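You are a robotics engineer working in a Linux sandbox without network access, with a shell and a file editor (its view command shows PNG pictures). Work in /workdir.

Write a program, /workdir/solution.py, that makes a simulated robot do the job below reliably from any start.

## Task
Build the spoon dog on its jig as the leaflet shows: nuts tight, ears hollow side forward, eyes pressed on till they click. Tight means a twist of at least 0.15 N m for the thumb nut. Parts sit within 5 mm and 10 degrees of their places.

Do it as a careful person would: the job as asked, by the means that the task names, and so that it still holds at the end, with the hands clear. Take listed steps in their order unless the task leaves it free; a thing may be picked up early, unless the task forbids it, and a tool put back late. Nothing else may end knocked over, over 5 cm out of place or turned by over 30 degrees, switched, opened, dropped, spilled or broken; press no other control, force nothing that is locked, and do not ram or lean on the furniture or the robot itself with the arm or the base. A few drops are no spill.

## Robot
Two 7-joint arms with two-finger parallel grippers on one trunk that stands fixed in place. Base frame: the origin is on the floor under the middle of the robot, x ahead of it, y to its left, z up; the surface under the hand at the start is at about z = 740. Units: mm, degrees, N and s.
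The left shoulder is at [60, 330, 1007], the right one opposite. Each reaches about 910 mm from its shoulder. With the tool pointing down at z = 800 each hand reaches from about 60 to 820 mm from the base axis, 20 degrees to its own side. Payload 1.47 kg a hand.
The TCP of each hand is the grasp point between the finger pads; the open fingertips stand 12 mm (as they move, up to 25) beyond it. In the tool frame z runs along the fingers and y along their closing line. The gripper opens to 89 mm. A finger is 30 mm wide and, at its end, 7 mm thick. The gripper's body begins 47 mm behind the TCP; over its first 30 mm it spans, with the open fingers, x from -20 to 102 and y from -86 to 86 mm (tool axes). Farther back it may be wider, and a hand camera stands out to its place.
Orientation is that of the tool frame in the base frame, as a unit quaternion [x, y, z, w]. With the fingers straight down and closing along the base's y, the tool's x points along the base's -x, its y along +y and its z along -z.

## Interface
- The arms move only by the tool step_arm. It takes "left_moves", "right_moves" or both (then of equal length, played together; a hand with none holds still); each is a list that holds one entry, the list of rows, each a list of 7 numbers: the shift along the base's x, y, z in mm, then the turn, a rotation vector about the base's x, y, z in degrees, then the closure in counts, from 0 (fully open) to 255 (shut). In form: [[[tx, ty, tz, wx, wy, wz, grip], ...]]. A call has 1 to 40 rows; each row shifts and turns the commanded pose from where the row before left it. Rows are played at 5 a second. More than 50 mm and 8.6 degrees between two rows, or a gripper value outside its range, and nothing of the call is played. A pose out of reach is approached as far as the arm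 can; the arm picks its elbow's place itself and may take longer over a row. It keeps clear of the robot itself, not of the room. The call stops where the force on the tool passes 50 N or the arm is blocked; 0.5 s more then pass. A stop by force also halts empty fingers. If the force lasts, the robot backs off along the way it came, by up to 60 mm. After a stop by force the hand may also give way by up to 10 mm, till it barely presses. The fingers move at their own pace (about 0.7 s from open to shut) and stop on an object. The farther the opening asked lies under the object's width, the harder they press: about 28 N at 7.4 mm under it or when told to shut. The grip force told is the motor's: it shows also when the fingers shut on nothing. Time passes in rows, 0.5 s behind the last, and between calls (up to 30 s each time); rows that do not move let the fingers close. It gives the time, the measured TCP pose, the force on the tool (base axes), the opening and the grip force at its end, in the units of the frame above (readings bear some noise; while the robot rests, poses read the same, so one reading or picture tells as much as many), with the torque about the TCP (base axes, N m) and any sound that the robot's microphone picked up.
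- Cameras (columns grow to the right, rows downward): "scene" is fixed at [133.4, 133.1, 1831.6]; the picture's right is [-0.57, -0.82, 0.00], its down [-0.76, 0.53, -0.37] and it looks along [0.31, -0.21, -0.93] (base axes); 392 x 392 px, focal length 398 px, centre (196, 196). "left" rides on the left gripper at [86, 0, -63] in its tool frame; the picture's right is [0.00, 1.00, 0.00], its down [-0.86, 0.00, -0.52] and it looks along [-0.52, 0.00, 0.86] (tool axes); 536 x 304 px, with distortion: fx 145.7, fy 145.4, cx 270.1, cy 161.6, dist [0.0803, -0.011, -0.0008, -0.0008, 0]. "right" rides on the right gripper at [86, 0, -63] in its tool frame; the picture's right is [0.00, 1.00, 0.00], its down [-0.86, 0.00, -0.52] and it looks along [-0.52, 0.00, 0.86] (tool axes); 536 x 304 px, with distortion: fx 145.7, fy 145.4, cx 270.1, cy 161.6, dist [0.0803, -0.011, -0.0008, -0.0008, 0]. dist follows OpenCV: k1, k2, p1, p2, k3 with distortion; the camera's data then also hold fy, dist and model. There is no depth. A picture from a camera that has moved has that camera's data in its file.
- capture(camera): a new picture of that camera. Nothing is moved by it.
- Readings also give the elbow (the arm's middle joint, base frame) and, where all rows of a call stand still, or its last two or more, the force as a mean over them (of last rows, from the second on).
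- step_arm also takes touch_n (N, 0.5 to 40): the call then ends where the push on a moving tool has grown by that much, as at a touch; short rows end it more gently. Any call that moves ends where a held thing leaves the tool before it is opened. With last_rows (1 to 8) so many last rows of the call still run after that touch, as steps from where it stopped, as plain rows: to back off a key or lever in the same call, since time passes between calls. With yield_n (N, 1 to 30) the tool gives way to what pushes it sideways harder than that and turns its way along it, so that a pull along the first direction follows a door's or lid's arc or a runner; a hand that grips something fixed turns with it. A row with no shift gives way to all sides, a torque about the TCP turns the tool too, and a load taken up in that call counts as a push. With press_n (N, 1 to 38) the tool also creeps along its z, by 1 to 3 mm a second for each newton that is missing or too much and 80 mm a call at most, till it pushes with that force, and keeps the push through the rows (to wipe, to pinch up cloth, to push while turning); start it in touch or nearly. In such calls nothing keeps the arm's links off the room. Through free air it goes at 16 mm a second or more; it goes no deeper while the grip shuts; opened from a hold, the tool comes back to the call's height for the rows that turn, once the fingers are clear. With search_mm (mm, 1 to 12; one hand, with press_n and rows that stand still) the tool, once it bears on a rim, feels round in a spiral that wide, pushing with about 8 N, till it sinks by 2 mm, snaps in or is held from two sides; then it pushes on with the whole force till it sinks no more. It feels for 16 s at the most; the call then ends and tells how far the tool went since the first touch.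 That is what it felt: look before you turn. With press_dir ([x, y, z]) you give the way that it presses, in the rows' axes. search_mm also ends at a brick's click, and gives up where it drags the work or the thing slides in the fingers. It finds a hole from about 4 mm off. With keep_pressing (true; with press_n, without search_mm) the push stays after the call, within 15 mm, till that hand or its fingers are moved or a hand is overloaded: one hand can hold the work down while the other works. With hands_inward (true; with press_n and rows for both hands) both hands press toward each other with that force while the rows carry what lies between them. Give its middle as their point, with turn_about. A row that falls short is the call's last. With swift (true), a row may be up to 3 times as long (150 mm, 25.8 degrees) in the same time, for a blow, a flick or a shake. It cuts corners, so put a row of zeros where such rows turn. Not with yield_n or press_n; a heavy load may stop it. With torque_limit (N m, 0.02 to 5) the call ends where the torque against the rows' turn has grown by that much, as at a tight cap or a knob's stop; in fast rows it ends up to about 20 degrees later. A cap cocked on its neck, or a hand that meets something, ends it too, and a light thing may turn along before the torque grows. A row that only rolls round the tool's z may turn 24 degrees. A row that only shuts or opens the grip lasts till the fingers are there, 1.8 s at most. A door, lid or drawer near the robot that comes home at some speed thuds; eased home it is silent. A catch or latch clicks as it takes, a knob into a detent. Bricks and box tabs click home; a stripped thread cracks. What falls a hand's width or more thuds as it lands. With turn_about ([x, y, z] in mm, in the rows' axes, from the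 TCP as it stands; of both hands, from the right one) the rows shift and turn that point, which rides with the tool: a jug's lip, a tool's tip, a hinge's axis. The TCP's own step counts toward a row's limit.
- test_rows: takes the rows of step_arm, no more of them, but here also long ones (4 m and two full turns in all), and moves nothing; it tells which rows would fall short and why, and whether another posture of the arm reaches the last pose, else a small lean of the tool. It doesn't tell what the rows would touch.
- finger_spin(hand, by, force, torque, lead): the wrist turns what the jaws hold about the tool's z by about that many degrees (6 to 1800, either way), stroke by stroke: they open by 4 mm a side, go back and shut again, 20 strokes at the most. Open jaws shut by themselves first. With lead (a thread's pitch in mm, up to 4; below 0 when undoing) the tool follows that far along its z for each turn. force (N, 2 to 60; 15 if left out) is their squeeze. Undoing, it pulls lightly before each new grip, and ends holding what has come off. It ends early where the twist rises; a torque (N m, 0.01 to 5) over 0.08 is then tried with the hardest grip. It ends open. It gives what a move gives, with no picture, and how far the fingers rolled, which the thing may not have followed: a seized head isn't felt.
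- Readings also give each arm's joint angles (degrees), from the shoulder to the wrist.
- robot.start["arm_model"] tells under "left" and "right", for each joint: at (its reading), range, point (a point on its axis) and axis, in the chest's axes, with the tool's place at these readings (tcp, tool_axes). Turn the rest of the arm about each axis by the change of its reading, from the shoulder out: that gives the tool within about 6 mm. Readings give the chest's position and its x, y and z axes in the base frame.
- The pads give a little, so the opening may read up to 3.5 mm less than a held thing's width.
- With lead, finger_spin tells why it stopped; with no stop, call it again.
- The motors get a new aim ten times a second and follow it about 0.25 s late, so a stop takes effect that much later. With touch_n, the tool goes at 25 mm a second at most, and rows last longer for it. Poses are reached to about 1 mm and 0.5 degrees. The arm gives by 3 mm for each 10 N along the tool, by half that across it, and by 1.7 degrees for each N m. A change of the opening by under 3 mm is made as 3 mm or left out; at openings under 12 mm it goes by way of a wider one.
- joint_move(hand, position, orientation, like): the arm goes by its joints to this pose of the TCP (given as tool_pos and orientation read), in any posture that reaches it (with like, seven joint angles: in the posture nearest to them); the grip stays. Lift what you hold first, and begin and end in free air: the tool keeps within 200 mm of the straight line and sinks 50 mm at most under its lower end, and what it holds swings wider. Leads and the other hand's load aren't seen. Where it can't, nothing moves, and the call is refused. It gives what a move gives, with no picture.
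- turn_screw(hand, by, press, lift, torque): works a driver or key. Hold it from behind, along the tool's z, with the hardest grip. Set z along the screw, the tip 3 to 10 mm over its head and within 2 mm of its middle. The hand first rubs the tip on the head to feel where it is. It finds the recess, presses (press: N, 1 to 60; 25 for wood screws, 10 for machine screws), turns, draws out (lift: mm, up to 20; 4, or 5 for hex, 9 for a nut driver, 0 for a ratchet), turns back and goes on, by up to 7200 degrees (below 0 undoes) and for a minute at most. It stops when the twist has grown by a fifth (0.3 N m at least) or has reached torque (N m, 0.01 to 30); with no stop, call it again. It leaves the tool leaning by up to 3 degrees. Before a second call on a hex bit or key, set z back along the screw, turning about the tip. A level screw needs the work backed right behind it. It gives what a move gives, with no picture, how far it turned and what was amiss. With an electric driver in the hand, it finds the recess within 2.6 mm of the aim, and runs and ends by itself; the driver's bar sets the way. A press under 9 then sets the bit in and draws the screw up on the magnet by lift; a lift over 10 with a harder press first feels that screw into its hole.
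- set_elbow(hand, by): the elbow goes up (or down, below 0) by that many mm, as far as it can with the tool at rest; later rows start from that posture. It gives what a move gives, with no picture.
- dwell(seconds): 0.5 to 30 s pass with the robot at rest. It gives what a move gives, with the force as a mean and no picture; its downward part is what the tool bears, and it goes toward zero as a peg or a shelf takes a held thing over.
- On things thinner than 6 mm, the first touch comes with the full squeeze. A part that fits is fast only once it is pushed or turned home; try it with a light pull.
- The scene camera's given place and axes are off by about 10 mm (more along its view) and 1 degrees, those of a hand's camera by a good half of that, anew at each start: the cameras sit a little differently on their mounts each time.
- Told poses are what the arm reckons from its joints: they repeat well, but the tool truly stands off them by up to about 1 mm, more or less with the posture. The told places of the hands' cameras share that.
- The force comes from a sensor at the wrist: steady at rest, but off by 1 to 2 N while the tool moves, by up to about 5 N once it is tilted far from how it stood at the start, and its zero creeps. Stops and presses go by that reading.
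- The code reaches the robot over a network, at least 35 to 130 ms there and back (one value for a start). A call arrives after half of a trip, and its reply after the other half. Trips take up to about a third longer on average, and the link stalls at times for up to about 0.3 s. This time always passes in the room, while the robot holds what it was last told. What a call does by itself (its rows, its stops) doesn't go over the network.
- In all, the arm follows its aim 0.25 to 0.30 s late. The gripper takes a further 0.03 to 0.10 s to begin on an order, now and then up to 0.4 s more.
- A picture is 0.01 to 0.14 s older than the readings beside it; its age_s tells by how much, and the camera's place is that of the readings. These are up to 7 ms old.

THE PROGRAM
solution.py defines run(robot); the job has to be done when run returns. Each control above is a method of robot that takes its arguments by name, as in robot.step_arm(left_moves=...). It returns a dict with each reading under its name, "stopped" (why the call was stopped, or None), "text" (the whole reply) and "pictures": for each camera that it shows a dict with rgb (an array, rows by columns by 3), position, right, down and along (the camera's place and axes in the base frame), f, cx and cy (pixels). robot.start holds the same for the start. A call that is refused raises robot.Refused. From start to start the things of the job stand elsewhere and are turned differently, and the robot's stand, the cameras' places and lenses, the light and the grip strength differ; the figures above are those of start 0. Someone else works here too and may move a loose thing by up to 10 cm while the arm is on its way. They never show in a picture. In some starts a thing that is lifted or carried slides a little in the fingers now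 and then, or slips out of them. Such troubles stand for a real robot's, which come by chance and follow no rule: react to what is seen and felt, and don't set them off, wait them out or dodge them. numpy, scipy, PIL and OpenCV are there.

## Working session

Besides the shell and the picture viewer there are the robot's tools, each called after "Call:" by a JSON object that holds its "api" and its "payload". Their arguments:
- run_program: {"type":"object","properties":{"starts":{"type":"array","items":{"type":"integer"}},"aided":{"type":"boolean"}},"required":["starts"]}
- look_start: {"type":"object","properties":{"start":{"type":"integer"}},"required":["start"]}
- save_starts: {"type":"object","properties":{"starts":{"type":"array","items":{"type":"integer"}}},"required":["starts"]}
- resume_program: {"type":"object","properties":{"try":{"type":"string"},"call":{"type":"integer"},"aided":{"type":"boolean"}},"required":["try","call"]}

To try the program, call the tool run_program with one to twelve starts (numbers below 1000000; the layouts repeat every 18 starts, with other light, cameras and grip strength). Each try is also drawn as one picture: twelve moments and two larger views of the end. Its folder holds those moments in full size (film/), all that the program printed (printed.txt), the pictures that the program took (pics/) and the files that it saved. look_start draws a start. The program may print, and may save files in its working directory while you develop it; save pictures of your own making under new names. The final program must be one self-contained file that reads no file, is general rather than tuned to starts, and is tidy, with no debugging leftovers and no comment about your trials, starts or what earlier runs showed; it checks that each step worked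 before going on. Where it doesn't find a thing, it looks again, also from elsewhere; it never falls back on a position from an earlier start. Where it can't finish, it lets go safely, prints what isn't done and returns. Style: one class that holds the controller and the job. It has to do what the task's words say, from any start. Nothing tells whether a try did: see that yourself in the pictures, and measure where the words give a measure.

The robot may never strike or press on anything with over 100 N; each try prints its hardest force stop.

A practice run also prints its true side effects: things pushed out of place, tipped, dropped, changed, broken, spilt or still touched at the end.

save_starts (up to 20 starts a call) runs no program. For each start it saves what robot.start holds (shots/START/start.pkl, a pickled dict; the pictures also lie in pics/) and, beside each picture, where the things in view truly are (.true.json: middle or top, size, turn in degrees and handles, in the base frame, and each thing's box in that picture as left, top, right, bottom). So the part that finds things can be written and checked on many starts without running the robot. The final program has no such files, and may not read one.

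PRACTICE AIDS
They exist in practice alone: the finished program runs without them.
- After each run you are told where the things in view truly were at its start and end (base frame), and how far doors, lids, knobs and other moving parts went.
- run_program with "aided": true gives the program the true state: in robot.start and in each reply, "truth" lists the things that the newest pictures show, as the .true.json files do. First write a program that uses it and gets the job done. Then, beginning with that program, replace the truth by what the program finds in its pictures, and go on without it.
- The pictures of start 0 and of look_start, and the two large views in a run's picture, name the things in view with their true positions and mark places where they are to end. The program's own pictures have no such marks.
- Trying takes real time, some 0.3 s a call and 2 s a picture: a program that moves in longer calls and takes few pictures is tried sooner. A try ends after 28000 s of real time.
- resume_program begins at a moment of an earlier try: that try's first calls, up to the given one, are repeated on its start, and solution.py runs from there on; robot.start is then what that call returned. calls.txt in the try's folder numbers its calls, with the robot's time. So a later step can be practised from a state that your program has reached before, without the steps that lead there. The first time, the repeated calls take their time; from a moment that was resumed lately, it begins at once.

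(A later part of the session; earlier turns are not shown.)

```bash
cd /workdir; cat src/i_plan.py
```

```text
    # ------------------------------------------------------------ choosing grasps

    def holder(self, thing):
        return next((hand for hand in HANDS if self.held[hand] is thing), None)

    def strain(self, hand, tools):
        """A quick guess at how ill each tool pose suits a hand."""
        way, place = tools[..., :3, 2], tools[..., :3, 3]
        stretch, lean = norm(place - 270 * way - self.arms[hand].point[1]), angle(way, -Z)
        tips = place[..., 2] + 23 * way[..., 2] - 15 * np.abs(tools[..., 2, 0])
        body = place[..., 2] - 70 * way[..., 2] - 45 * np.sqrt(1.001 - way[..., 2] ** 2)
        fine = (stretch < 745) & (lean < 125) & (np.minimum(tips, body) > TABLE)
        return np.where(fine, (lean / 40) ** 2 + (np.maximum(0, stretch - 660) / 50) ** 2, np.inf)

    def grasp_cost(self, hand, tools, grasps, points, margin, arrives, spins):
        """How tight and awkward it is to come and go with the tool at each pose; infinite if it can't be done."""
        clear = np.zeros(len(tools))
        sites = np.unique(np.column_stack([grasps.width, grasps.centre]), axis=0, return_inverse=True)[1].ravel()
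        for site in range(sites.max() + 1):
            free = np.flatnonzero(sites == site)
            width, centre = grasps.width[free[0]], apply(tools[free], 20 * Z[None]).mean((0, 1))
            near = around(points, centre)
            free = free[hand_clearance(tools[free], opening(width), near[norm(near - centre) < 24], margin) >= margin]
            clear[free] = np.inf
            moves = [(opening(width), 0, shift(0, 0, -back)) for back in (0, 25, 50, 75)]
            moves += [(width, rise, np.eye(4)) for rise in (0, 15, 35)[:3 if arrives else 1]]
            moves += [(width + 13, -2, turn(Z, degrees)) for degrees in range(0, 180, 30) if spins and arrives]
            for gap, rise, move in moves:
                clear[free] = np.minimum(clear[free], self.room(shift(rise * Z) @ tools[free] @ move, gap, near))
                free = free[clear[free] >= margin]
        cost = np.where(clear >= margin, (np.maximum(0, 5 - clear) / 2.5) ** 2, np.inf)
        for move, worst in ((0, np.inf), (30, np.inf), (75, 5.0)):
            free = np.isfinite(cost)
            moved = shift(0, 0, 45) @ tools[free] if arrives and move == 30 else tools[free] @ shift(0, 0, -move)
            cost[free] += np.minimum(self.posture_cost(hand, moved, thinned(points, 12.0))[0] / 3, worst)
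        return cost

    def cheapest(self, hand, thing, start=True, goals=None, screwed=False, count=1, limit=30.0, rough=False):
        """The cheapest grasps with which a hand can take a thing where it is, let go of it at one of the goals,
        or both."""
        held = self.held[hand] is thing
        more = (rough_grasps if rough else low_grasps)(thing, self.things) if start and not held else ()
        grasps = together([grasps_of(thing.kind), *more])
        for way in self.shunned:
            if way.hand == hand and way.thing.kind is thing.kind and way.then != "nudge":
                grasps.cost += 1.5 * ((norm(grasps.centre - way.centre) + np.abs(grasps.width - way.width) < 1)
                                      & (angle(grasps.tool[:, :3, 2], way.tool[:3, 2]) < 20))
        if held:
            grasps = Record(tool=inv(thing.in_hand)[None], cost=np.zeros(1), width=np.array([thing.width]),
                            centre=thing.centre[None], low=np.zeros(1, bool))
        if screwed:
            grasps = some(grasps, along_axis(grasps))
        stations = [thing.pose @ thing.likes] * (start and not held) + [goals] * (goals is not None)
        points = self.obstacles(hand, thing, with_other=False)
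        tools = [poses @ grasps.tool[:, None] for poses in stations]
        costs = [self.strain(hand, each) for each in tools]
        sure = [np.full(each.shape, np.inf) for each in costs]
        for side in list(range(len(stations)))[::-1] * (40 if len(grasps.cost) else 0):
            total = np.sort(grasps.cost + sum(each.min(1) for each in sure))
            bound = min(limit, total[min(count, len(total)) - 1] - 0.7)
            hope = costs[side] + (grasps.cost + sum(each.min(1) for each in costs if each is not costs[side]))[:, None]
            open_ = np.flatnonzero((hope < bound) & np.isinf(sure[side]) & (costs[side] < sure[side].min(1)[:, None]))
            if len(open_):
                at = np.unravel_index(open_[np.argsort(hope.ravel()[open_])[:300]], hope.shape)
                costs[side][at] += self.grasp_cost(hand, tools[side][at], some(grasps, at[0]), points,
                                                   0.3 if held else 1.3, stations[side] is goals, screwed)
                sure[side][at] = costs[side][at]
        total = grasps.cost + sum(each.min(1) for each in sure)
        grasps.cost = total
        return [Record(**vars(some(grasps, at)), hand=hand, thing=thing, then="mount",
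                       poses=[poses[each[at].argmin()] for poses, each in zip(stations, sure)])
                for at in np.argsort(total)[:count] if total[at] < limit]

    def free_ground(self, thing):
        """For each cell of the ground, how far it is from the other things and from the table's rim."""
        ground = ground_at(TABLE)
        free = on_table(ground, self.jig, 20) & ~on_slab(ground, self.jig, -25)
        free &= ground[..., 0] < self.jig.pose[0, 3] + 100
        for each in self.things:
            if each.slab:
                free &= ~on_slab(ground, each)
            elif each is not thing:
                free[ground_cells(apply(each.pose, each.points))] = False
        return cv2.distanceTransform(np.uint8(free), cv2.DIST_L2, 5) * CELL

    def hands_for(self, thing):
        return [self.holder(thing)] if self.holder(thing) else HANDS

    def places_aside(self, thing, rests):
        """For the three best free spots on the table, the poses in which a thing may be left there."""
        room = self.free_ground(thing)
        spots = ground_at(TABLE)[::6, ::6][room[::6, ::6] > 12]
        poses = np.array([spin @ shift(-apply(rest, thing.middle) * [1, 1, 0]) @ rest
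                          for rest in rests for spin in SPINS[::2]])
        shapes = apply(poses, thinned(thing.points, 6 + thing.radius / 4))
        free = np.array([room[ground_cells(shapes + spot)].min(1) for spot in spots]).reshape(-1, len(poses))
        stretch = np.max([norm((spots - arm.point[0])[:, :2]) for arm in self.arms.values()], 0)
        worth = np.percentile(free, 80, axis=1).clip(0, 60) + free.max(1).clip(0, 25)
        worth -= 0.3 * np.maximum(stretch - 580, 0) + 0.3 * np.maximum(330 - spots[:, 0], 0)
        worth -= 0.04 * norm((spots - middle_of(thing))[:, :2]) + 0.25 * np.maximum(130 - from_rim(spots, self.jig), 0)
        worth[free.max(1) < 8] = -np.inf
        for _ in range(3):
            if np.isfinite(worth).any():
                best = worth.argmax()
                worth[norm(spots - spots[best]) < 60] = -np.inf
                yield shift(spots[best] + Z) @ poses[free[best] >= min(20, 0.7 * free[best].max())]

    def ways_aside(self, thing, rests):
        """Ways to set a thing down on the table in one of these resting poses."""
        for goals, hand in itertools.product(self.places_aside(thing, rests), self.hands_for(thing)):
            for way in self.cheapest(hand, thing, goals=goals):
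                way.then = "set down"
                yield way

    def ways_by_table(self, thing, rests, goals, screwed, changes):
        """Ways to a goal that set the thing down and take it anew, with that many more changes of grasp."""
        for way in self.ways_aside(thing, rests):
            lying = make_thing(thing.kind, way.poses[-1])
            if thing.kind in STEADY and lying.pose[2, 2] > 0.9:
                lying.pose = levelled(lying.pose, thing.middle)
            set_down(lying, self.things)
            self.things[self.things.index(thing)] = lying
            way.cost += 3 + min((each.cost for each in self.ways(lying, goals, screwed, changes)), default=np.inf)
            self.things[self.things.index(lying)] = thing
            yield way

    def meeting(self, giver, gives, takes, thing):
        """The cost and pose of the best place in the air for a thing on which both hands have these grasps."""
        grasps, joints = {giver: gives, other(giver): takes}, {}
        base = pose(Rotation.align_vectors(-Y, grasps["left"][:3, 2] - grasps["right"][:3, 2])[0].as_matrix())
        x, y = self.jig.pose[:2, 3]
        places = [shift(x - back, y / 3, z) for back, z in ((90, 855), (110, 900), (55, 900), (110, 970), (55, 970))]
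        turns = np.array([turn(Z, yaw) @ turn(X, roll) @ turn(Y, pitch)
                          for yaw in (-25, 0, 25) for roll in (-25, 0, 25) for pitch in range(0, 360, 30)])
        poses = np.concatenate([place @ turns @ base @ shift(-thing.middle) for place in places])
        points = thinned(np.concatenate([apply(each.pose, each.points) for each in self.things
                                         if each is not thing and not self.holder(each)] + [TRUNK]), 10.0)
        cost = sum(0.2 * self.strain(hand, poses @ grasp) for hand, grasp in grasps.items())
        cost += 0.3 * fall_risk(apply(poses, thing.middle[None])[:, 0], self.jig) - 1
        poses, cost = poses[np.argsort(cost)[:260]], np.sort(cost)[:260]
        load = apply(poses, thinned(thing.points, 12.0))
        clear = np.minimum(cKDTree(points).query(load, distance_upper_bound=30)[0], load[..., 2] - TABLE).min(1)
        for grasp in grasps.values():
            clear[clear >= 24] = self.room(poses[clear >= 24] @ grasp, 30, points)
        cost[clear < 24] = np.inf
        poses, cost = poses[np.argsort(cost)[:70]], np.sort(cost)[:70]
        for hand, grasp in grasps.items():
            awkward, joints[hand] = self.posture_cost(hand, poses @ grasp, points)
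            cost += awkward + self.posture_cost(hand, poses @ grasp @ shift(0, 0, -70), points)[0] / 2
        cost[self.between_arms(giver, joints[giver], joints[other(giver)]) < 10] = np.inf
        return cost.min(), poses[cost.argmin()]

    def ways_by_air(self, thing, giver, goals, screwed):
        """Ways to a goal that pass the thing from one hand to the other."""
        taking = self.cheapest(other(giver), thing, False, goals, screwed, 150, 9.0)
        giving = self.cheapest(giver, thing, count=300, limit=12.0) if taking else []
        if not giving:
            return
        likes = thing.likes[::3]
        gives = np.array([way.tool for way in giving])
        takes = np.array([like @ way.tool for way in taking for like in likes])
        cost = np.add.outer([way.cost for way in giving], np.repeat([way.cost for way in taking], len(likes)))
        cost += (np.maximum(0, 95 - angle(gives[:, None, :3, 2], takes[:, :3, 2])) / 18) ** 2
        order, count = np.argsort(cost, axis=None)[:16000], 0
        for first, second in (np.unravel_index(order[at:at + 800], cost.shape) for at in range(0, len(order), 800)):
            widths = np.array([(giving[a].width, taking[b // len(likes)].width) for a, b in zip(first, second)])
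            between, clear = inv(gives[first]) @ takes[second], np.zeros(len(first))
            for mine, theirs in np.unique(widths, axis=0):
                free = np.flatnonzero((widths == (mine, theirs)).all(1))
                clear[free] = 6.0
                moments = ((between, opening(theirs), mine), (inv(between), opening(mine), theirs),
                           (between, theirs, mine), (between @ shift(0, 0, -20), opening(theirs), mine))
                for poses, gap, their_gap in moments:
                    room = hand_clearance(poses[free], gap, hand_points(round(their_gap)), 6.0)
                    clear[free] = np.minimum(clear[free], room)
                    free = free[clear[free] > 1.8]
            total = np.where(clear > 1.8, cost[first, second] + (6 - clear) ** 2 / 6, np.inf)
            for at in np.argsort(total)[:min(3, np.isfinite(total).sum())]:
                way, onward = Record(**vars(giving[first[at]])), taking[second[at] // len(likes)]
                awkward, way.meeting = self.meeting(giver, way.tool, takes[second[at]], thing)
                way.taker = Record(hand=other(giver), tool=takes[second[at]], width=onward.width,
                                   centre=apply(likes[second[at] % len(likes)], onward.centre), low=False, then="mount")
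                way.cost, way.then = total[at] + awkward + 3, "pass"
                count += np.isfinite(awkward)
                yield way
            if count >= 4:
                return

    def ways(self, thing, goals, screwed, changes):
        """Ways to bring a thing to one of the goals with that many changes of grasp."""
        hands, steady = self.hands_for(thing), thing.kind in STEADY
        if changes == 0:
            return [way for hand in hands for way in self.cheapest(hand, thing, True, goals, screwed)]
        if changes == 1:
            ways = [way for hand in hands for way in self.ways_by_air(thing, hand, goals, screwed)]
            count = 4 * (steady or not any(np.isfinite(way.cost) for way in ways))
            by_table = self.ways_by_table(thing, usual_rests(thing), goals, screwed, 0)
            return ways + list(itertools.islice(by_table, count))
        ways = [way for aside in itertools.islice(self.places_aside(thing, thing.rests[:1]), int(steady))
                for hand in hands for way in self.ways_by_air(thing, hand, aside, False)]
        for rest in thing.rests[1:4]:
            if not any(np.isfinite(way.cost) for way in ways):
                ways += itertools.islice(self.ways_by_table(thing, [rest], goals, screwed, 1), 1)
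        return ways

    def plan(self, things, step):
        """The cheapest way to bring one of the things to a step's seat. A hold in which mounting has failed
        is soon given up."""
        goals, ways = self.find(step.support).pose @ step.seat @ step.kind.likes, []
        for changes, good, fair in ((0, 3, 16 if self.holder(things[0]) else 9), (1, 14, np.inf), (2, np.inf, np.inf)):
            for thing in things:
                for way in self.ways(thing, goals, step.finish == "screw", changes):
                    way.cost += 8 * thing.misses * (changes == 0)
                    ways.append(way)
                if min((way.cost for way in ways), default=np.inf) < good:
                    break
            best = min(ways, key=lambda way: way.cost, default=None)
            if best and best.cost < fair:
                return best
        return self.way_out(things[0])

    def free_run(self, own, way, points):
        """How far a thing's points can be pushed that way before they meet a step, the points or the table's rim."""
        moved = own + np.arange(0, 55, 3)[:, None, None] * way
        stuck = (cKDTree(points).query(moved, distance_upper_bound=3)[0] < 2.5) | (from_rim(moved, self.jig) < 60)
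        stuck = (stuck | (moved[..., 2] < floor_under(moved, self.things, -1.0) - 1)).sum(1)
        return 3 * np.append(stuck > np.minimum.accumulate(stuck) + 3, True).argmax() - 3

    def strokes(self, thing, way):
        """For each hand the best stroke with which its shut fingers push a thing that way."""
        own = apply(thing.pose, thinned(thing.points, 2.5))
        points = self.obstacles(HANDS[0], thing, with_other=False)
        run, near = self.free_run(own, way, points), around(points, middle_of(thing) + 15 * way)
        if run < 9:
            return
        tools, cost = pushing_poses(own, way, floor_under(own[None, own[:, 2].argmin()], self.things, 0.0)[0])
        starts, free, lengths = shift(-5 * way) @ tools, np.argsort(cost), np.zeros(len(tools))
        for back in (0, 12, 25, 45):
            free = free[self.room(starts[free] @ shift(0, 0, -back), 0, near) > 1.8][:400]
        for length in range(0, run + 1, 3):
            free = free[self.room(shift(length * way) @ tools[free], 0, near) > 1.8]
            lengths[free] = length
        free = np.flatnonzero(lengths >= 9)
        for hand in HANDS if len(free) else ():
            total = cost[free] - lengths[free] / 12 + self.strain(hand, tools[free])
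            for poses in (tools[free], starts[free] @ shift(0, 0, -45)):
                total += self.posture_cost(hand, poses, thinned(points, 12.0))[0] / 2
            if np.isfinite(total).any():
                at = free[total.argmin()]
                yield Record(hand=hand, thing=thing, then="nudge", cost=total.min(), start=starts[at],
                             move=lengths[at] * way, push=(lengths[at] + 5) * way)

    def nudges(self, thing):
        """Ways to push a small thing along the floor, the cheaper the better it can be taken where it ends."""
        tried = sum(way.then == "nudge" and way.thing.kind is thing.kind for way in self.shunned)
        ground = cKDTree(self.obstacles(HANDS[0], thing, with_other=False)[:, :2])
        for spin in SPINS[tried % 2::2] if thing.radius < 30 and tried < 8 else ():
            way = min(self.strokes(thing, spin[:3, 0]), key=lambda way: way.cost, default=None)
            if way:
                before, thing.pose = thing.pose, shift(way.move) @ thing.pose
                set_down(thing, self.things)
                grasps = [each.cost for hand in HANDS for each in self.cheapest(hand, thing, limit=10.0)]
                way.cost += 5 + 0.5 * tried + 0.6 * min(grasps, default=15.0)
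                way.cost -= min(ground.query(middle_of(thing)[:2])[0], 50) / 20
                thing.pose = before
                yield way

    def way_out(self, thing):
        """A way to push a thing from where it lies ill, or to take it anyhow and put it down elsewhere."""
        ways = [way for hand in HANDS if not self.holder(thing) for way in self.cheapest(hand, thing, rough=True)]
        for way in ways:
            way.then = "put down"
        if not self.holder(thing) and all(way.cost > 6 for way in ways):
            ways += self.nudges(thing)
        if not ways:
            raise Lost(thing, f"there is no way to bring the {thing.name} to its place")
        return min(ways, key=lambda way: way.cost)
```

```bash
cd /workdir; cat src/h_robot.py
```

```text
# ---------------------------------------------------------------- the controller and the job

class Trouble(Exception):
    """A step didn't go as planned."""


class Blocked(Trouble):
    """A hand can't get where it is to go."""


class Lost(Trouble):
    """A thing isn't where it was thought to be."""

    def __init__(self, thing, message):
        super().__init__(message)
        self.thing = thing


def facing(place, yaw=0.0, lean=0.0):
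    """A tool pose with the fingers down, leaning that far away from the camera's side."""
    return shift(place) @ turn(Z, yaw) @ turn(Y, 180 - lean)


SLANTS = ((-0.7, 0.5, 1), (-0.2, -0.8, 1), (0.3, 0.3, 1))  # three sides from which to look at a thing


def other(hand):
    return HANDS[hand == "left"]


def viewpoints(target, distance):
    """Tool poses whose cameras show a point from about that far, and how far each view is from the ideal."""
    attitudes = [(lean, 0) for lean in (0, -20, 20, -40, 40, -60, -80)] + list(itertools.product((25, 60), (90, -90)))
    tools = np.array([facing(target, yaw, lean) @ turn(Z, roll)
                      for yaw in range(0, 360, 20) for lean, roll in attitudes])
    tilts, farther = np.array(list(itertools.product((0, 14, 28), (1.0, 1.25, 1.6, 2.2)))).T
    backs = np.array([shift(-apply(MOUNT, turn(X, tilt)[:3, 2] * length))
                      for tilt, length in zip(tilts, distance * farther)])
    return (tools[:, None] @ backs).reshape(-1, 4, 4), np.tile((tilts / 30) ** 2 + 4 * (farther - 1), len(tools))


def from_side(wish, yaw=None):
    """A rating of views by how nearly they are from the wished direction, with the tool turned to that yaw."""
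    def dislike(tools, sides):
        askew = 0 if yaw is None else angle(tools[:, :3, 0] * [1, 1, 0], facing((0, 0, 0), yaw)[:3, 0])
        return (angle(sides, wish) / 15) ** 2 + (askew / 40) ** 2
    return dislike


class SpoonDog:
    def __init__(self, robot):
        self.robot = robot
        self.readings = dict(robot.start)
        self.arms = {hand: make_arm(robot.start["arm_model"][hand], robot.start["chest position"]) for hand in HANDS}
        self.mounts = {hand: MOUNT.copy() for hand in HANDS}
        self.grip = {hand: 0.0 for hand in HANDS}
        self.held = {hand: None for hand in HANDS}
        self.trail = {hand: [] for hand in HANDS}
        self.hampered = {hand: False for hand in HANDS}
        self.things = []
        self.steps = leaflet_steps()
        self.jig = None
        self.sounds = []
        self.doubted = []
        self.shunned = []
        self.searches = 0
        self.unexplored = TALLEST_PART

    # ------------------------------------------------------------ readings and single calls

    def tool(self, hand):
        rotation = Rotation.from_quat(self.readings[hand + "_orientation"]).as_matrix()
        return pose(rotation, self.readings[hand + "_tool_pos"])

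    def joints(self, hand):
        """The arm's posture. Of the two sets of shoulder angles that give it, the one with less twist."""
        joints = np.array(self.readings[hand + "_joint angles"], float)
        if abs(joints[0]) + abs(joints[2]) > 180:
            joints[:3] = joints[0] % 360 - 180, -joints[1], joints[2] % 360 - 180
        return joints

    def gap(self, hand):
        return float(self.readings[hand + "_finger_gap"])

    def force(self, hand):
        """The force on the tool, as a mean where the last call ended at rest."""
        return np.array(self.readings.get(hand + "_mean force", self.readings[hand + "_ft_force"]), float)

    def call(self, control, **arguments):
        try:
            reply = getattr(self.robot, control)(**arguments)
        except self.robot.Refused as refusal:
            raise Trouble(f"{control} was refused: {refusal}") from refusal
        if "left_tool_pos" in reply or "right_tool_pos" in reply:
            self.readings = {**{key: value for key, value in self.readings.items() if "mean" not in key}, **reply}
            for hand, thing in self.held.items():
                if thing:
                    thing.pose = self.tool(hand) @ thing.in_hand
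        if reply.get("heard"):
            self.sounds.append(str(reply["heard"]))
            self.note("heard", reply["heard"])
        return reply

    def play(self, hand, rows, **options):
        """Plays rows with one hand and tells why they were stopped, if they were."""
        for first in range(0, len(rows), 40):
            stopped = self.call("step_arm", **{hand + "_moves": [rows[first:first + 40]]}, **options)["stopped"]
            dropped = "left the tool" in (stopped or "")
            for holder, thing in self.held.items():
                if thing and (dropped or self.gap(holder) < thing.gap - max(0.8, 0.3 * thing.gap)):
                    self.check_hold(holder)
            if stopped:
                return stopped
        return None

    def check_hold(self, hand):
        """Tells, once the fingers have come to rest, what has become of a thing that has moved between them."""
        thing = self.held[hand]
        self.call("step_arm", **{hand + "_moves": [self.still(hand, 2)]})
        thing.gap = self.gap(hand)
        if thing.gap < 0.8:
            self.held[hand] = None
            raise Lost(thing, f"the {thing.name} slipped out of the fingers")
        thing.misses += MOST_MISSES
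        raise Trouble(f"the {thing.name} has slid in the fingers")

    def still(self, hand, count=1):
        return [[0.0] * 6 + [self.grip[hand]]] * count

    def line(self, hand, *tools, stride=25.0, rest=1, **options):
        """Moves the tool straight through the poses."""
        for way in (tools, tools[-1:]):
            rows = rows_along([self.tool(hand), *way], self.grip[hand], stride)
            stopped = self.play(hand, rows + self.still(hand, rest), **options)
            miss = inv(tools[-1]) @ self.tool(hand)
            if stopped or norm(miss[:3, 3]) > 25 or turned(miss) > 8:
                break
            if norm(miss[:3, 3]) < 2 + stride / 6 and turned(miss) < 3:
                return
        self.hampered[hand] = True
        raise Blocked(f"the {hand} hand didn't get where it was sent: {stopped or 'it fell short'}")

    def set_gap(self, hand, gap):
        if self.grip[hand] != counts(gap):
            self.grip[hand] = counts(gap)
            self.play(hand, self.still(hand))

    def picture(self, hand):
        shot = self.call("capture", camera=hand)["pictures"][hand]
        picture = make_picture(shot, hand, round(self.gap(hand), 1), self.mounts)
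        if self.held[hand]:
            picture.load = apply(self.held[hand].in_hand, self.held[hand].mesh.faces)
        return picture

    def feel(self, hand, target, force, stride=2.0, **options):
        """Moves the tool slowly to a pose and tells whether it met something on the way."""
        rows = rows_along([self.tool(hand), target], self.grip[hand], stride) + self.still(hand)
        return bool(self.play(hand, rows, touch_n=force, **options))

    # ------------------------------------------------------------ keeping clear

    def above_floor(self, tools, points):
        """For each tool pose, how far points that ride with the tool stay from the floor and the wall."""
        heights = tools[:, 2, :3] @ points.T + tools[:, 2, 3:]
        least = heights.min(1) - TABLE - self.unexplored
        if self.jig:
            wall = self.jig.pose[0, 3] + TABLE_TOP[0][1]
            least = np.minimum(least, wall - (tools[:, 0, :3] @ points.T + tools[:, 0, 3:]).max(1))
        rows, columns = np.nonzero((heights < TABLE + 40) & (least > 0)[:, None])
        low = (tools[rows, :3, :3] @ points[columns, :, None])[..., 0] + tools[rows, :3, 3]
        np.minimum.at(least, rows, low[:, 2] - floor_under(low, self.things))
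        return least

    def obstacles(self, hand, skip=None, with_other=True):
        """Points on all that a hand has to keep clear of."""
        points = [apply(thing.pose, thing.points) for thing in self.things + self.doubted
                  if thing not in (skip, self.held[hand])]
        if with_other:
            points.append(apply(self.tool(other(hand)), hand_points(round(self.gap(other(hand))))))
        return np.concatenate(points + [TRUNK])

    def room(self, tools, gap, points):
        """For each tool pose, how far the hand stays from the floor, which it may graze, and from the points."""
        clear = self.above_floor(tools, hand_points(round(gap))) + 1.0
        free = clear > 0
        clear[free] = np.minimum(clear[free], hand_clearance(tools[free], gap, points))
        return clear

    def load_room(self, hand, tools, points):
        """For each tool pose, how far what the hand holds stays from the floor and from the points."""
        if not self.held[hand]:
            return np.full(len(tools), np.inf)
        load = apply(self.held[hand].in_hand, thinned(self.held[hand].points, 4.0))
        nearest = cKDTree(points).query(apply(tools, load), distance_upper_bound=30)[0].min(1)
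        return np.minimum(nearest, self.above_floor(tools, load))

    def tool_room(self, hand, tools):
        """For each tool pose, how far the hand as it is, and what it holds, stay from all else."""
        points = self.obstacles(hand)
        near = cKDTree(tools[:, :3, 3]).query(points, distance_upper_bound=300)[0]
        points = np.concatenate([points[near < 60], thinned(points[(near >= 60) & (near < 300)], 6.0), TRUNK[:1]])
        return np.minimum(self.room(tools, self.gap(hand), points), self.load_room(hand, tools, points))

    def arm_room(self, hand, joints, points):
        """For each posture, how far the arm's links stay from the table and the points."""
        middles, radii = link_balls(self.arms[hand], joints)
        distance = np.minimum(cKDTree(points).query(middles, distance_upper_bound=130)[0], middles[..., 2] - TABLE)
        return (distance - radii).min(1)

    def between_arms(self, hand, joints, their_joints):
        """For postures of both arms, how far the links of one stay from the links of the other."""
        middles, radii = link_balls(self.arms[hand], joints)
        theirs = link_balls(self.arms[other(hand)], their_joints)[0]
        return (norm(middles[:, :, None] - theirs[:, None]) - radii - radii[:, None]).min((1, 2))

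    def link_room(self, hand, joints):
        """For each posture, how far the arm's links stay from all else, and its hand from the other arm's links."""
        tools, theirs = forward(self.arms[hand], joints)[0], self.joints(other(hand))[None]
        middles, radii = link_balls(self.arms[other(hand)], theirs)
        to_hand = hand_distance(apply(inv(tools), middles[0]).reshape(-1, 3), self.gap(hand)).reshape(len(tools), -1)
        return np.min([self.arm_room(hand, joints, thinned(self.obstacles(hand)[:-len(TRUNK)], 10.0)),
                       self.between_arms(hand, joints, theirs), (to_hand - radii).min(1)], 0)

    def posture_cost(self, hand, tools, points):
        """How awkward each tool pose is for the arm; infinite out of reach or with a link at the points."""
        if not len(tools):
            return np.zeros(0), np.zeros((0, 7))
        joints, awkward = inverse(self.arms[hand], tools)
        return np.where(self.arm_room(hand, joints, points) > 0, awkward, np.inf), joints

    # ------------------------------------------------------------ longer moves

    def lifted(self, hand, joints, height):
        """A posture with the tool about that much higher, drawn in toward the shoulder."""
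        if not height:
            return joints
        arm = self.arms[hand]
        tool = forward(arm, joints[None])[0]
        inward = (arm.point[0] - tool[0, :3, 3]) * [1, 1, 0]
        tool[0, :3, 3] += height * (Z + unit(inward) * np.clip((norm(inward) - 450) / 300, 0, 0.7))
        result = inverse(arm, tool, joints, 10)[0][0]
        result[6] = joints[6]
        return result

    def detours(self, hand, start, goal):
        """Ways between two postures, each as the postures to pass: first straight or over the things, where an empty
        hand clears all that may stand on the table, then back the way it came, then round the things. A load may
        also keep low till it is near."""
        arm, chance = self.arms[hand], np.random.default_rng(len(self.shunned))
        ends = forward(arm, np.array([start, goal]))[0]
        span = (ends[1] - ends[0])[:3, 3] * [1, 1, 0]
        rises = [(0, 0), (0, 50), (50, 0), (50, 50), (50, 120), (120, 50), (120, 120), (200, 200), (280, 280)]
        if norm(span) > 130 and not self.held[hand]:
            lowest = [apply(T, hand_points(round(self.gap(hand))))[:, 2].min() for T in ends]
            rises.insert(0, np.maximum(0, TABLE + TALLEST_PART + 20 - np.array(lowest)))
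        for back, (first, last) in itertools.product((0, 70), rises):
            out, before = inverse(arm, ends @ shift(0, 0, -back), np.array([start, goal]), 8)[0]
            yield [start, out, self.lifted(hand, out, first), self.lifted(hand, before, last), before, goal]
        for short, bearing, rise in itertools.product((100, 150, 200), (0, -35, 35, -70, 70), (8, 35)):
            if self.held[hand] and norm(span) > short + 20:
                move = span - short * apply(turn(Z, bearing), unit(span)) + rise * Z
                moves = np.outer([0.25, 0.5, 0.75, 1, 1], move) + np.outer([0.6, 0.4, 0.2, 0, 0], rise * Z)
                moves[-1, 2] = max(rise, (ends[1] - ends[0])[2, 3])
                passed, awkward = inverse(arm, np.array([shift(move) for move in moves]) @ ends[0], start, 14)
                if np.isfinite(awkward).all() and np.abs(np.diff([start, *passed], axis=0)).max() < 60:
                    yield [start, *passed, goal]
        back = []
        for stops in self.trail[hand][::-1]:
            back += stops[::-1]
            for rise in (0, 150):
                yield [start, *back, self.lifted(hand, back[-1], rise), self.lifted(hand, goal, rise), goal]
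        for _ in range(60):
            backs = np.array([shift(0, 0, -length) for length in chance.uniform(0, 90, 2)])
            steps = chance.normal((-40, 0.25 * arm.point[0, 1], 50), 80, (2, 3)) * chance.uniform(0.3, 1.3, (2, 1))
            near = inverse(arm, ends @ backs, np.array([start, goal]), 8)[0]
            far, awkward = inverse(arm, np.array([shift(step) for step in steps]) @ ends @ backs, near, 12)
            if np.isfinite(awkward).all() and np.abs(far - near).max() < 120:
                yield [start, near[0], far[0], far[1], near[1], goal]

    def path_through(self, hand, stops):
        """The postures and tool poses on the way through some postures, and how far the tool has come at each."""
        steps = [int((np.abs(b - a) * [3, 3, 2, 2, 1.3, 1.3, 0.8]).max() / 3) + 1 for a, b in zip(stops, stops[1:])]
        joints = np.vstack([np.linspace(a, b, count + 1) for a, b, count in zip(stops, stops[1:], steps)])
        tools = forward(self.arms[hand], joints)[0]
< truncated lines 287-346 >
...planned = inverse(self.arms[hand], self.tool(hand)[None])[0][0]
        return np.abs(planned - joints)[:6].max() > 75 or abs(joints[0]) + abs(joints[2]) > 180

    def move_joints(self, hand, target, like):
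        self.call("joint_move", hand=hand, position=target[:3, 3].tolist(), like=list(map(float, like)),
                  orientation=Rotation.from_matrix(target[:3, :3]).as_quat().tolist())

    def rise(self, hand, by_joints):
        """Raises a hand into the free air over the things, as far as the arm's posture lets it."""
        arm = self.arms[hand]
        self.call("set_elbow", hand=hand, by=200)
        goal = self.lifted(hand, self.joints(hand), FREE_AIR + 40 - self.tool(hand)[2, 3])
        if not by_joints:
            return self.follow(hand, goal, forward(arm, goal[None])[0][0])
        for stop in forward(arm, np.array(self.route(hand, goal, np.inf, False).stops))[0]:
            if norm((stop - self.tool(hand))[:3, 3]) > 10:
                self.move_joints(hand, stop, self.readings[hand + "_joint angles"])

    def unwind(self, hand):
        """Brings a wound arm, high over the things, back into the posture that the plans give it."""
        arm = self.arms[hand]
        self.note("unwind", hand, self.tool(hand)[:3, 3], np.array(self.readings[hand + "_joint angles"]))
        for by_joints in (False, True, True):
            if self.tool(hand)[2, 3] < FREE_AIR:
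                with contextlib.suppress(Trouble):
                    self.rise(hand, by_joints)
                self.note("  raised", by_joints, self.tool(hand)[:3, 3], np.array(self.readings[hand + "_joint angles"]))
        here, awkward = inverse(arm, self.tool(hand)[None])
        for joints in [here[0]] * int(awkward[0] < 3 and self.link_room(hand, here)[0] > 20) + [REST_POSTURE]:
            if self.tool(hand)[2, 3] >= FREE_AIR and self.wound(hand):
                with contextlib.suppress(Trouble):
                    self.move_joints(hand, forward(arm, joints[None])[0][0], joints)
                self.note("  unwound", self.tool(hand)[:3, 3], np.array(self.readings[hand + "_joint angles"]))
        self.trail[hand] = []

    def travel(self, hand, target, rest=1, slack=np.inf):
        """Takes the tool to a pose, and the elbow up to where it was planned. An arm with a load is unwound only
        once it has been hampered."""
        goal, awkward = inverse(self.arms[hand], target[None])
        if not np.isfinite(awkward[0]):
            raise Blocked(f"out of the {hand} hand's reach")
        if self.wound(hand) and (self.hampered[hand] or not self.held[hand]):
            self.unwind(hand)
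        self.hampered[hand] = False
        try:
            self.follow(hand, goal[0], target, rest, slack)
        except Blocked:
            if not self.wound(hand):
                raise
            self.unwind(hand)
            self.follow(hand, goal[0], target, rest, slack)
        planned, elbow = forward(self.arms[hand], np.array([goal[0], self.joints(hand)]))[1][:, 3]
        if norm(planned - elbow) > 60 and planned[2] - elbow[2] > 10:
            self.call("set_elbow", hand=hand, by=planned[2] - elbow[2])
            self.note("elbow", hand, planned - elbow, planned - forward(self.arms[hand], self.joints(hand)[None])[1][0, 3], (inv(target) @ self.tool(hand))[:3, 3])
            self.line(hand, target, rest=rest)

    def rest_pose(self, hand):
        joints = np.append(REST_POSTURE[:6], self.joints(hand)[6].clip(-120, 120))
        return forward(self.arms[hand], joints[None])[0][0]

    def parked(self, hand):
        off = inv(self.rest_pose(hand)) @ self.tool(hand)
        return norm(off[:3, 3]) < 80 and angle(off[:3, 2], Z) < 25

    def park(self, hand):
        """Takes a hand out of the other's way."""
        if not self.parked(hand):
            self.travel(hand, self.rest_pose(hand), 0)
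        self.trail[hand] = []

    # ------------------------------------------------------------ looking about

    def look_at(self, hand, target, distance, dislike, margin=20.0):
        """A picture of a point from about that far. `dislike` rates tool poses and the sides from which they look."""
        tools, cost = viewpoints(target, distance)
        cost = cost + dislike(tools, unit((tools @ MOUNT)[:, :3, 3] - target))
        points, joints, tries = thinned(self.obstacles(hand, with_other=False), 8.0), np.zeros((len(tools), 7)), 0
        total = np.full(len(tools), np.inf)
        groups = np.array_split(np.argsort(cost), 24)
        for group, later in zip(groups, [cost[group[0]] for group in groups[1:]] + [np.inf]):
            group = group[self.tool_room(hand, tools[group]) >= margin]
            if len(group):
                awkward, joints[group] = self.posture_cost(hand, tools[group], points)
                way = (np.abs(joints[group] - self.joints(hand)) * [1, 1, 1, 1, 1, 1, 0.6]).max(1)
                tight = np.maximum(0, 45 - self.link_room(hand, joints[group]))
                total[group] = np.where(tight < 42, cost[group] + awkward + way / 60 + (tight / 20) ** 2, np.inf)
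            while total.min() < later + 2 and tries < 6:
                best, tries = total.argmin(), tries + 1
                try:
                    self.travel(hand, tools[best], 2, 8.0 if tries < 5 else np.inf)
                    return self.picture(hand)
                except Blocked:
                    total[np.abs(joints - joints[best]).max(1) < 30] = np.inf
        raise Blocked(f"the {hand} hand can't look at {np.round(target)}")

    def find_the_jig(self):
        """Finds the jig and the leaflet from high above, and the cameras' rough places on the hands."""
        pictures = []
        for spots in ([(370, 40, -10), (440, 170, 10), (380, 320, 35)], [(520, 150, 60), (300, 100, 0)]):
            for hand, side in zip(HANDS, (1, -1)):
                self.park(other(hand))
                for x, y, yaw in spots:
                    self.travel(hand, facing((x, side * y + 50, 1070), side * yaw))
                    pictures.append(self.picture(hand))
                self.mounts[hand] = mount_by_fingers([picture for picture in pictures if picture.hand == hand])
            found = find_jig(pictures)
            if found is not None:
                self.jig = make_thing(JIG, found)
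                self.things += [self.jig, make_thing(LEAFLET, find_leaflet(pictures, self.jig))]
                return pictures
        raise Trouble("the jig isn't to be seen")

    def calibrate_cameras(self, pictures):
        """Looks at the jig from several sides with each hand and fits the cameras' poses."""
        for hand, side in zip(HANDS[::-1], (-1, 1)):
            self.park(other(hand))
            for wish, yaw, gap in (((-0.5, 0.6, 1), 50, OPEN), ((-0.7, -0.5, 1), 110, 50), ((0.1, -0.1, 1), 190, 20),
                                   ((0, 0.5, 1), 270, OPEN)):
                self.set_gap(hand, gap)
                dislike = from_side(np.multiply(wish, [1, side, 1]), side * yaw)
                pictures.append(self.look_at(hand, middle_of(self.jig) - 40 * Z, 235, dislike, 25.0))
        poses = []
        for hand in HANDS:
            own = [picture for picture in pictures if picture.hand == hand]
            jig = make_thing(JIG, self.jig.pose)
            fit(own[-4:], jig, np.array([6, 6, 4, 0.3, 0.3, 1.5]))
            score = calibrate(own, jig, np.array([4, 4, 1.5, 0.1, 0.1, 1]))
            self.note("calibration", hand, score, untwist(inv(MOUNT) @ self.mounts[hand]) * [1, 1, 1, 57.3, 57.3, 57.3], jig.pose[:3, 3], heading(jig.pose))
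            if score < 0.3:
                raise Trouble(f"the {hand} camera's pictures don't fit the jig")
            poses.append(jig.pose)
        self.jig.pose = poses[0] @ twist(untwist(inv(poses[0]) @ poses[1]) / 2)

    def survey(self, spots, distance, wish):
        """Pictures of the table from above each of the spots."""
        pictures = []
        for hand in sorted(HANDS, key=self.parked):
            shoulders = np.array([self.arms[each].point[0] for each in (hand, other(hand))])
            for spot in spots:
                if norm(shoulders - spot).argmin() == 0:
                    with contextlib.suppress(Blocked):
                        self.park(other(hand))
                        pictures.append(self.look_at(hand, spot, distance, from_side(wish)))
        return pictures

    def table_spots(self):
        offsets = [(-150, 380), (30, 380), (200, 360), (0, 190), (-160, 190), (-160, 0), (-160, -190), (0, -190),
                   (190, -270), (190, -400), (20, -380), (-150, -380)]
        return [self.jig.pose[:3, 3] + (x, y - 13, -12) for x, y in offsets]

    def find(self, kind):
        return next((thing for thing in self.things if thing.kind is kind), None)

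    def missing(self):
        """The kinds of the parts that the job needs and whose places aren't known."""
        kinds = [step.kind for step in self.steps]
        for thing in self.things:
            if thing.kind in kinds:
                kinds.remove(thing.kind)
        return kinds

    def only_small_missing(self):
        return all(kind in (NUT, EYE, SPACER) for kind in self.missing())

    def gone(self, pictures, thing):
        """Whether a loose thing is missing from pictures that should show it."""
        close = [picture for picture in nearest_pictures(pictures, thing, 4)
                 if norm(camera(picture)[:3, 3] - middle_of(thing)) < 400]
        seen, others = make_thing(thing.kind, thing.pose), [each for each in self.things if each is not thing]
        score = fit(close, seen, np.array([1.5, 1.5, 0.5, 0.2, 0.2, 1.0]), others)
        self.note("absent?", thing.name, score, thing.score, len(close), seen.marks)
        return len(close) > 1 and seen.marks > 12 and score < min(0.33, 0.55 * thing.score)

    def follow_board(self, pictures, kind):
        """Finds a board anew. If it has been moved, what lay on it is forgotten."""
        old = self.find(kind)
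        new = find_board(pictures, kind, self.jig, [thing for thing in self.things if thing.slab and thing is not old])
        if new and old:
            score = fit(nearest_pictures(pictures, old, 5), make_thing(kind, old.pose), np.full(6, 0.3), search=False)
            self.note("board", kind.name, apart(kind, old.pose, new.pose), new.score, score)
            if apart(kind, old.pose, new.pose) < 3 or new.score < 1.15 * score:
                return
            self.things = [thing for thing in self.things if self.holder(thing) or not on_slab(middle_of(thing), old)]
        self.things += filter(None, [new])

    def take_stock(self, pictures, least):
        """Finds in the pictures the boards and parts whose places aren't known. Returns the doubtful finds."""
        for kind in (SPOON_BOARD, FITTINGS_BOARD):
            self.follow_board(pictures, kind)
        self.things = [thing for thing in self.things
                       if not thing.grips or thing.placed or self.holder(thing) or not self.gone(pictures, thing)]
        for board, kind, place, leans in RACKS:
            if kind in self.missing() and self.find(board):
                fits = [make_thing(kind, self.find(board).pose @ place @ turn(Y, lean)) for lean in leans]
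                if all(norm(middle_of(fits[0]) - middle_of(each)) > 15 for each in self.things if each.kind is kind):
                    close, doubt = nearest_pictures(pictures, fits[0], 4), np.array([1.3, 1.3, 0.5, 1.5, 1.5, 1.5])
                    for thing in fits:
                        thing.score, thing.racked = fit(close, thing, doubt, self.things), True
                    self.things += [thing for thing in [max(fits, key=lambda thing: thing.score)] if thing.score > 0.33]
        (x0, x1), (y0, y1) = TABLE_TOP
        doubtful = []
        for black, height in ((False, TALLEST_PART + 4), (True, 35)):
            kinds = [kind for kind in self.missing() if (kind.colour == BLACK) == black]
            if kinds:
                corner = self.jig.pose[:3, 3] * [1, 1, 0] + TABLE * Z
                found, others = find_parts(pictures, self.jig, self.things, kinds, corner + (x0 - 8, y0 - 8, -2),
                                           corner + (x1, y1 + 8, height), least)
                self.things += found
                doubtful += others
                self.note("found", [(thing.name, round(thing.score, 2), middle_of(thing).round()) for thing in found])
        return [thing for thing in doubtful if thing.kind in self.missing()]

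    def views_of(self, thing, distance=130):
        return [picture for wish in SLANTS for picture in self.survey([middle_of(thing)], distance, wish)]

    def look_closely(self, thing):
        """Takes a thing's pose anew from close by, whichever way up it lies, and forgets it if it isn't there."""
        pictures, thing.examined = self.views_of(thing), True
        if pictures:
            seen = reconsidered(pictures, self.jig, thing, [each for each in self.things if each is not thing])
            self.note("closely", thing.name, thing.score, seen.score, middle_of(seen), "up", seen.pose[2, :3], "moved", apart(thing.kind, thing.pose, seen.pose))
            thing.pose, thing.score = seen.pose, seen.score
            self.things = [each for each in self.things if each is thing or each.placed or not each.grips
                           or each.score > 1.5 * thing.score or not overlaps(each, [thing])]
            if thing.score < 0.25 and thing in self.things:
                self.things.remove(thing)

    def search(self, kinds, pictures=(), near=None):
        """Looks for what is missing till these kinds are found: near a place if one is given, then all over the
        table, then closer."""
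        pictures, doubtful = list(pictures), []
        above = Z + 0.3 * (self.searches > 0) * turn(Z, 110 * self.searches)[:3, 0] - 0.15 * X
        self.searches += 1
        for stage in range(near is None, 4):
            if stage == 0:
                corners = ((-70, -70), (60, -60), (60, 60), (-70, 70))
                pictures += self.survey([near * [1, 1, 0] + (x, y, TABLE) for x, y in corners], 230, above)
            elif stage == 1:
                self.unexplored = 0.0
                for hand in HANDS:
                    if self.gap(hand) < 1 and self.only_small_missing() and not any(self.held.values()):
                        self.shake_out(hand)
                self.unexplored = TALLEST_PART
                pictures += self.survey(self.table_spots(), 260, above)
            else:
                for wish in SLANTS:
                    pictures += self.survey([middle_of(thing) for thing in doubtful[:3]], 130, wish)
            doubtful = self.take_stock(pictures, 0.4 if stage < 3 else 0.27)
            if not any(kind in self.missing() for kind in kinds):
                break
            self.unexplored = 45.0 if self.only_small_missing() else TALLEST_PART
        self.unexplored = 0.0

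    def note(self, *words):
        pass
```

```bash
cd /workdir; export OPENBLAS_NUM_THREADS=1 OMP_NUM_THREADS=1; (timeout 560 python3 mock.py 1 > tmp/mock1.txt 2>&1 &); W=190 X="agree\|elbow\|route\|board\|watch" ./lg 044_start75 770 110
```

```text
[773 p218] locate ear 0.63 was 0.60 [1.1 2.0 0.6 3.7 0.8 -0.1]
[775 p218] at grasp ear [0.4 -0.3 0.9]
[776 p218] closed 6.80 for 7.00 (1.20 -1.60 0.70)
[776 p218] lift 0 9.02 9.02 12.00
[777 p218] --- mount
[783 p221] align skull 0.61 506 [0.2 0.3 -2.3 0.2 1.7 -0.1]
[789 p223] unwind right [565 122 930] [-17.9 48.2 65.1 116 -173 42.2 133]
[791 p223]   raised False [494 55.4 1070] [1.9 -8.4 39.7 128 -174 22.0 160]
[792 p223]   unwound [494 55.0 1070] [-11.8 12.8 62.5 142 17.3 -51.8 -40.7]
[795 p223] in hand ear 0 0 0.67 198 [0.5 -0.4 0.6] [0.5 0.9 -0.4]
[795 p223]    truth [0.9 0.6 -1.2] tilt 1.03 3
[798 p223]   peck [0.0 0.0] [-0.3 0.2 12.6]
[800 p223]   peck [1.0 -0.3] [0.7 -0.3 13.6]
[802 p223]   peck [-1.4 0.6] [-1.3 0.5 3.1]
[802 p223]   in after 3 right ear [-1.3 0.5 3.1]
[803 p223]   down [-1.7 0.3 1.5] True (1.50 -0.80 1.30)
[804 p223]   down [-1.6 0.3 1.4] True (1.50 -0.90 1.10)
[806 p223] heard thud
[810 p225] inspect right ear 0.28 114 [-0.3 -2.8 2.4] [0.0 2.6 -3.8]
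[816 p228] inspect right ear 0.28 284 [0.1 -0.0 6.2] [-1.3 -1.6 -0.8]
[824 p232] found ((ear 0.80 [717 162 743]))
[830 p235] closely ear 0.80 0.81 [717 161 743] up [-1.0 -0.0 0.1] moved 0.55
[830 p235]    truth [-0.1 0.2 0.4] tilt 82.15 81
[830 p235] TROUBLE the right ear has come off
[830 p235] nudge ear left 8.99 [-0.0 -54.0 0.0] z [-0.0 -0.4 -0.9] x [0.2 -0.9 0.4]
[837 p238] locate ear 0.83 was 0.81 [0.5 0.1 0.4 -0.3 -0.2 1.9]
[841 p238]   at start False [-0.1 1.1 -1.2]
[842 p238]   pushed [-0.1 -60.7 0.3] [1.3 -0.4 0.2]
[845 p238] TROUBLE the ear had to be pushed from where it lay
[853 p242] found ((ear 0.82 [726 142 748]))
[862 p245] closely ear 0.82 0.81 [726 143 743] up [-1.0 -0.0 0.1] moved 12.44
[862 p245]    truth [0.5 -0.0 0.4] tilt 81.98 81
[862 p245] way ear left pass 12.99 width 6.20 tip [-12.9 -0.3 -3.3] z [1.0 0.0 -0.1] leans (0)
[869 p248] locate ear 0.86 was 0.81 [-0.3 -0.1 -0.0 0.1 -0.0 1.5]
[871 p248] at grasp ear [0.1 -0.0 4.4]
[872 p248] closed 0.00 for 6.20 (1.40 0.10 0.00)
[874 p248] TROUBLE the fingers didn't close on the ear
[874 p248] tight left -2.58 [0.0 58.3] 285.38
[883 p252] found ((ear 0.79 [726 142 748]))
[889 p255] closely ear 0.79 0.80 [726 143 743] up [-1.0 -0.0 0.1] moved 12.38
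[889 p255]    truth [0.4 -0.2 0.3] tilt 82.16 81
[889 p255] way ear left pass 14.47 width 6.20 tip [-12.9 -0.2 -3.3] z [1.0 0.0 -0.1] leans (0)
[895 p258] locate ear 0.84 was 0.80 [-0.3 -0.2 -0.0 -0.2 -0.1 1.0]
[897 p258] at grasp ear [0.4 0.2 2.9]
[898 p258] closed 0.00 for 6.20 (1.30 0.20 0.30)
[900 p258] TROUBLE the fingers didn't close on the ear
[900 p258] tight left 0.16 [0.0 69.0] 619.24
[909 p262] found ((ear 0.81 [726 143 743]))
[917 p265] closely ear 0.81 0.76 [726 143 743] up [-1.0 -0.0 0.1] moved 0.38
[917 p265]    truth [0.5 -0.3 0.3] tilt 82.22 81
[917 p265] way ear left pass 15.97 width 6.20 tip [-12.9 -0.2 -3.4] z [1.0 0.0 -0.1] leans (0)
[923 p268] locate ear 0.84 was 0.76 [-0.3 0.1 0.1 -0.0 -0.4 1.2]
[925 p268] at grasp ear [0.4 0.3 3.2]
[926 p268] closed 0.00 for 6.20 (1.80 0.40 -0.10)
[928 p268] TROUBLE the fingers didn't close on the ear
[928 p268] tight left -2.89 [0.0 34.9] 310.91
[937 p272] found ((ear 0.80 [726 142 747]))
[943 p275] closely ear 0.80 0.79 [726 143 743] up [-1.0 -0.0 0.1] moved 12.21
[943 p275]    truth [0.5 -0.3 0.5] tilt 81.92 81
[943 p275] way ear left pass 17.50 width 6.20 tip [-12.9 -0.3 -3.3] z [1.0 0.0 -0.1] leans (0)
[949 p278] locate ear 0.85 was 0.79 [-0.6 -0.0 0.2 0.1 0.0 1.3]
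[951 p278] at grasp ear [-0.2 0.0 4.5]
[952 p278] closed 0.00 for 6.20 (1.90 -0.30 0.10)
[954 p278] TROUBLE the fingers didn't close on the ear
[954 p278] tight left -1.21 [0.0 58.3] 285.99
[963 p282] found ((ear 0.76 [726 142 748]))
[969 p285] closely ear 0.76 0.80 [726 143 743] up [-1.0 -0.0 0.1] moved 12.49
[969 p285]    truth [0.4 -0.2 0.5] tilt 81.91 81
[969 p285] way ear left set down 29.54 width 6.20 tip [-12.9 -0.2 -3.3] z [1.0 0.0 -0.1] leans (0 5)
[975 p288] locate ear 0.85 was 0.80 [-0.6 -0.1 0.1 0.0 -0.3 0.6]
[977 p288] at grasp ear [0.1 0.3 5.4]
[978 p288] closed 0.00 for 6.20 (1.70 -0.10 -0.30)
[980 p288] TROUBLE the fingers didn't close on the ear
[980 p288] tight left -2.76 [0.0 72.1] 581.88
[989 p292] found ((ear 0.81 [727 143 743]))
[989 p292] unwind left [563 247 835] [-3.7 29.7 3.1 151 -20.4 -59.9 -1.5]
[991 p292]   raised False [517 254 1070] [-11.7 -19.2 -2.5 143 -92.6 -29.0 -8.5]
[992 p292]   unwound [517 254 1070] [35.3 -34.0 -27.8 159 0.4 -6.9 -99.6]
[998 p295] closely ear 0.81 0.80 [727 143 744] up [-1.0 -0.0 0.1] moved 0.51
[998 p295]    truth [0.7 -0.1 0.6] tilt 81.70 81
[998 p295] way ear left set down 31.05 width 6.20 tip [-12.8 -0.4 -3.2] z [1.0 0.0 -0.1] leans (0 6)
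[1004 p298] locate ear 0.84 was 0.80 [-0.3 -0.1 -0.2 0.1 0.0 1.8]
[1006 p298] at grasp ear [-0.0 0.1 5.4]
[1007 p298] closed 0.00 for 6.20 (1.70 -0.40 0.40)
[1009 p298] TROUBLE the fingers didn't close on the ear
[1009 p298] tight left -2.48 [0.0 71.8] 1076.89
[1019 p302] found ((ear 0.50 [725 141 749]))
[1025 p305] closely ear 0.50 0.79 [727 143 744] up [-1.0 -0.1 0.1] moved 12.83
[1025 p305]    truth [0.7 -0.2 0.6] tilt 81.80 81
[1025 p305] way ear left set down 32.55 width 6.20 tip [-12.8 -0.6 -3.3] z [1.0 0.1 -0.1] leans (0 7)
[1032 p308] locate ear 0.77 was 0.79 [0.2 0.3 -0.0 -0.1 0.3 2.5]
[1034 p308] at grasp ear [0.2 -0.6 5.2]
[1035 p308] closed 0.00 for 6.20 (1.60 0.20 0.10)
[1037 p308] TROUBLE the fingers didn't close on the ear
[1037 p308] tight left -1.73 [0.0 63.4] 940.46
[1047 p312] found ((ear 0.75 [726 142 748]))
[1053 p315] closely ear 0.75 0.80 [726 142 747] up [1.0 0.0 0.2] moved 0.86
[1053 p315]    truth [-0.2 -0.8 4.3] tilt 81.17 81
[1053 p315] way ear left pass 13.23 width 6.20 tip [12.9 0.5 -3.1] z [-1.0 -0.0 -0.2] leans (0)
[1060 p318] locate ear 0.81 was 0.80 [0.6 -0.1 0.7 0.2 0.6 2.2]
[1062 p318] at grasp ear [-0.6 0.2 5.1]
[1063 p318] closed 0.00 for 6.20 (1.60 -0.10 0.30)
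[1065 p318] TROUBLE the fingers didn't close on the ear
[1065 p318] tight left -2.40 [0.0 56.0] 275.00
[1074 p322] found ((ear 0.80 [726 142 747]))
[1082 p325] closely ear 0.80 0.80 [727 143 743] up [-1.0 -0.0 0.1] moved 12.29
[1082 p325]    truth [0.6 -0.2 0.4] tilt 82.12 81
[1082 p325] way ear left set down 34.04 width 6.20 tip [-12.9 -0.3 -3.3] z [1.0 0.0 -0.1] leans (0 5)
[1088 p328] locate ear 0.84 was 0.80 [-0.5 0.1 0.1 0.2 -0.3 1.3]
[1090 p328] at grasp ear [0.5 -0.0 2.9]
```

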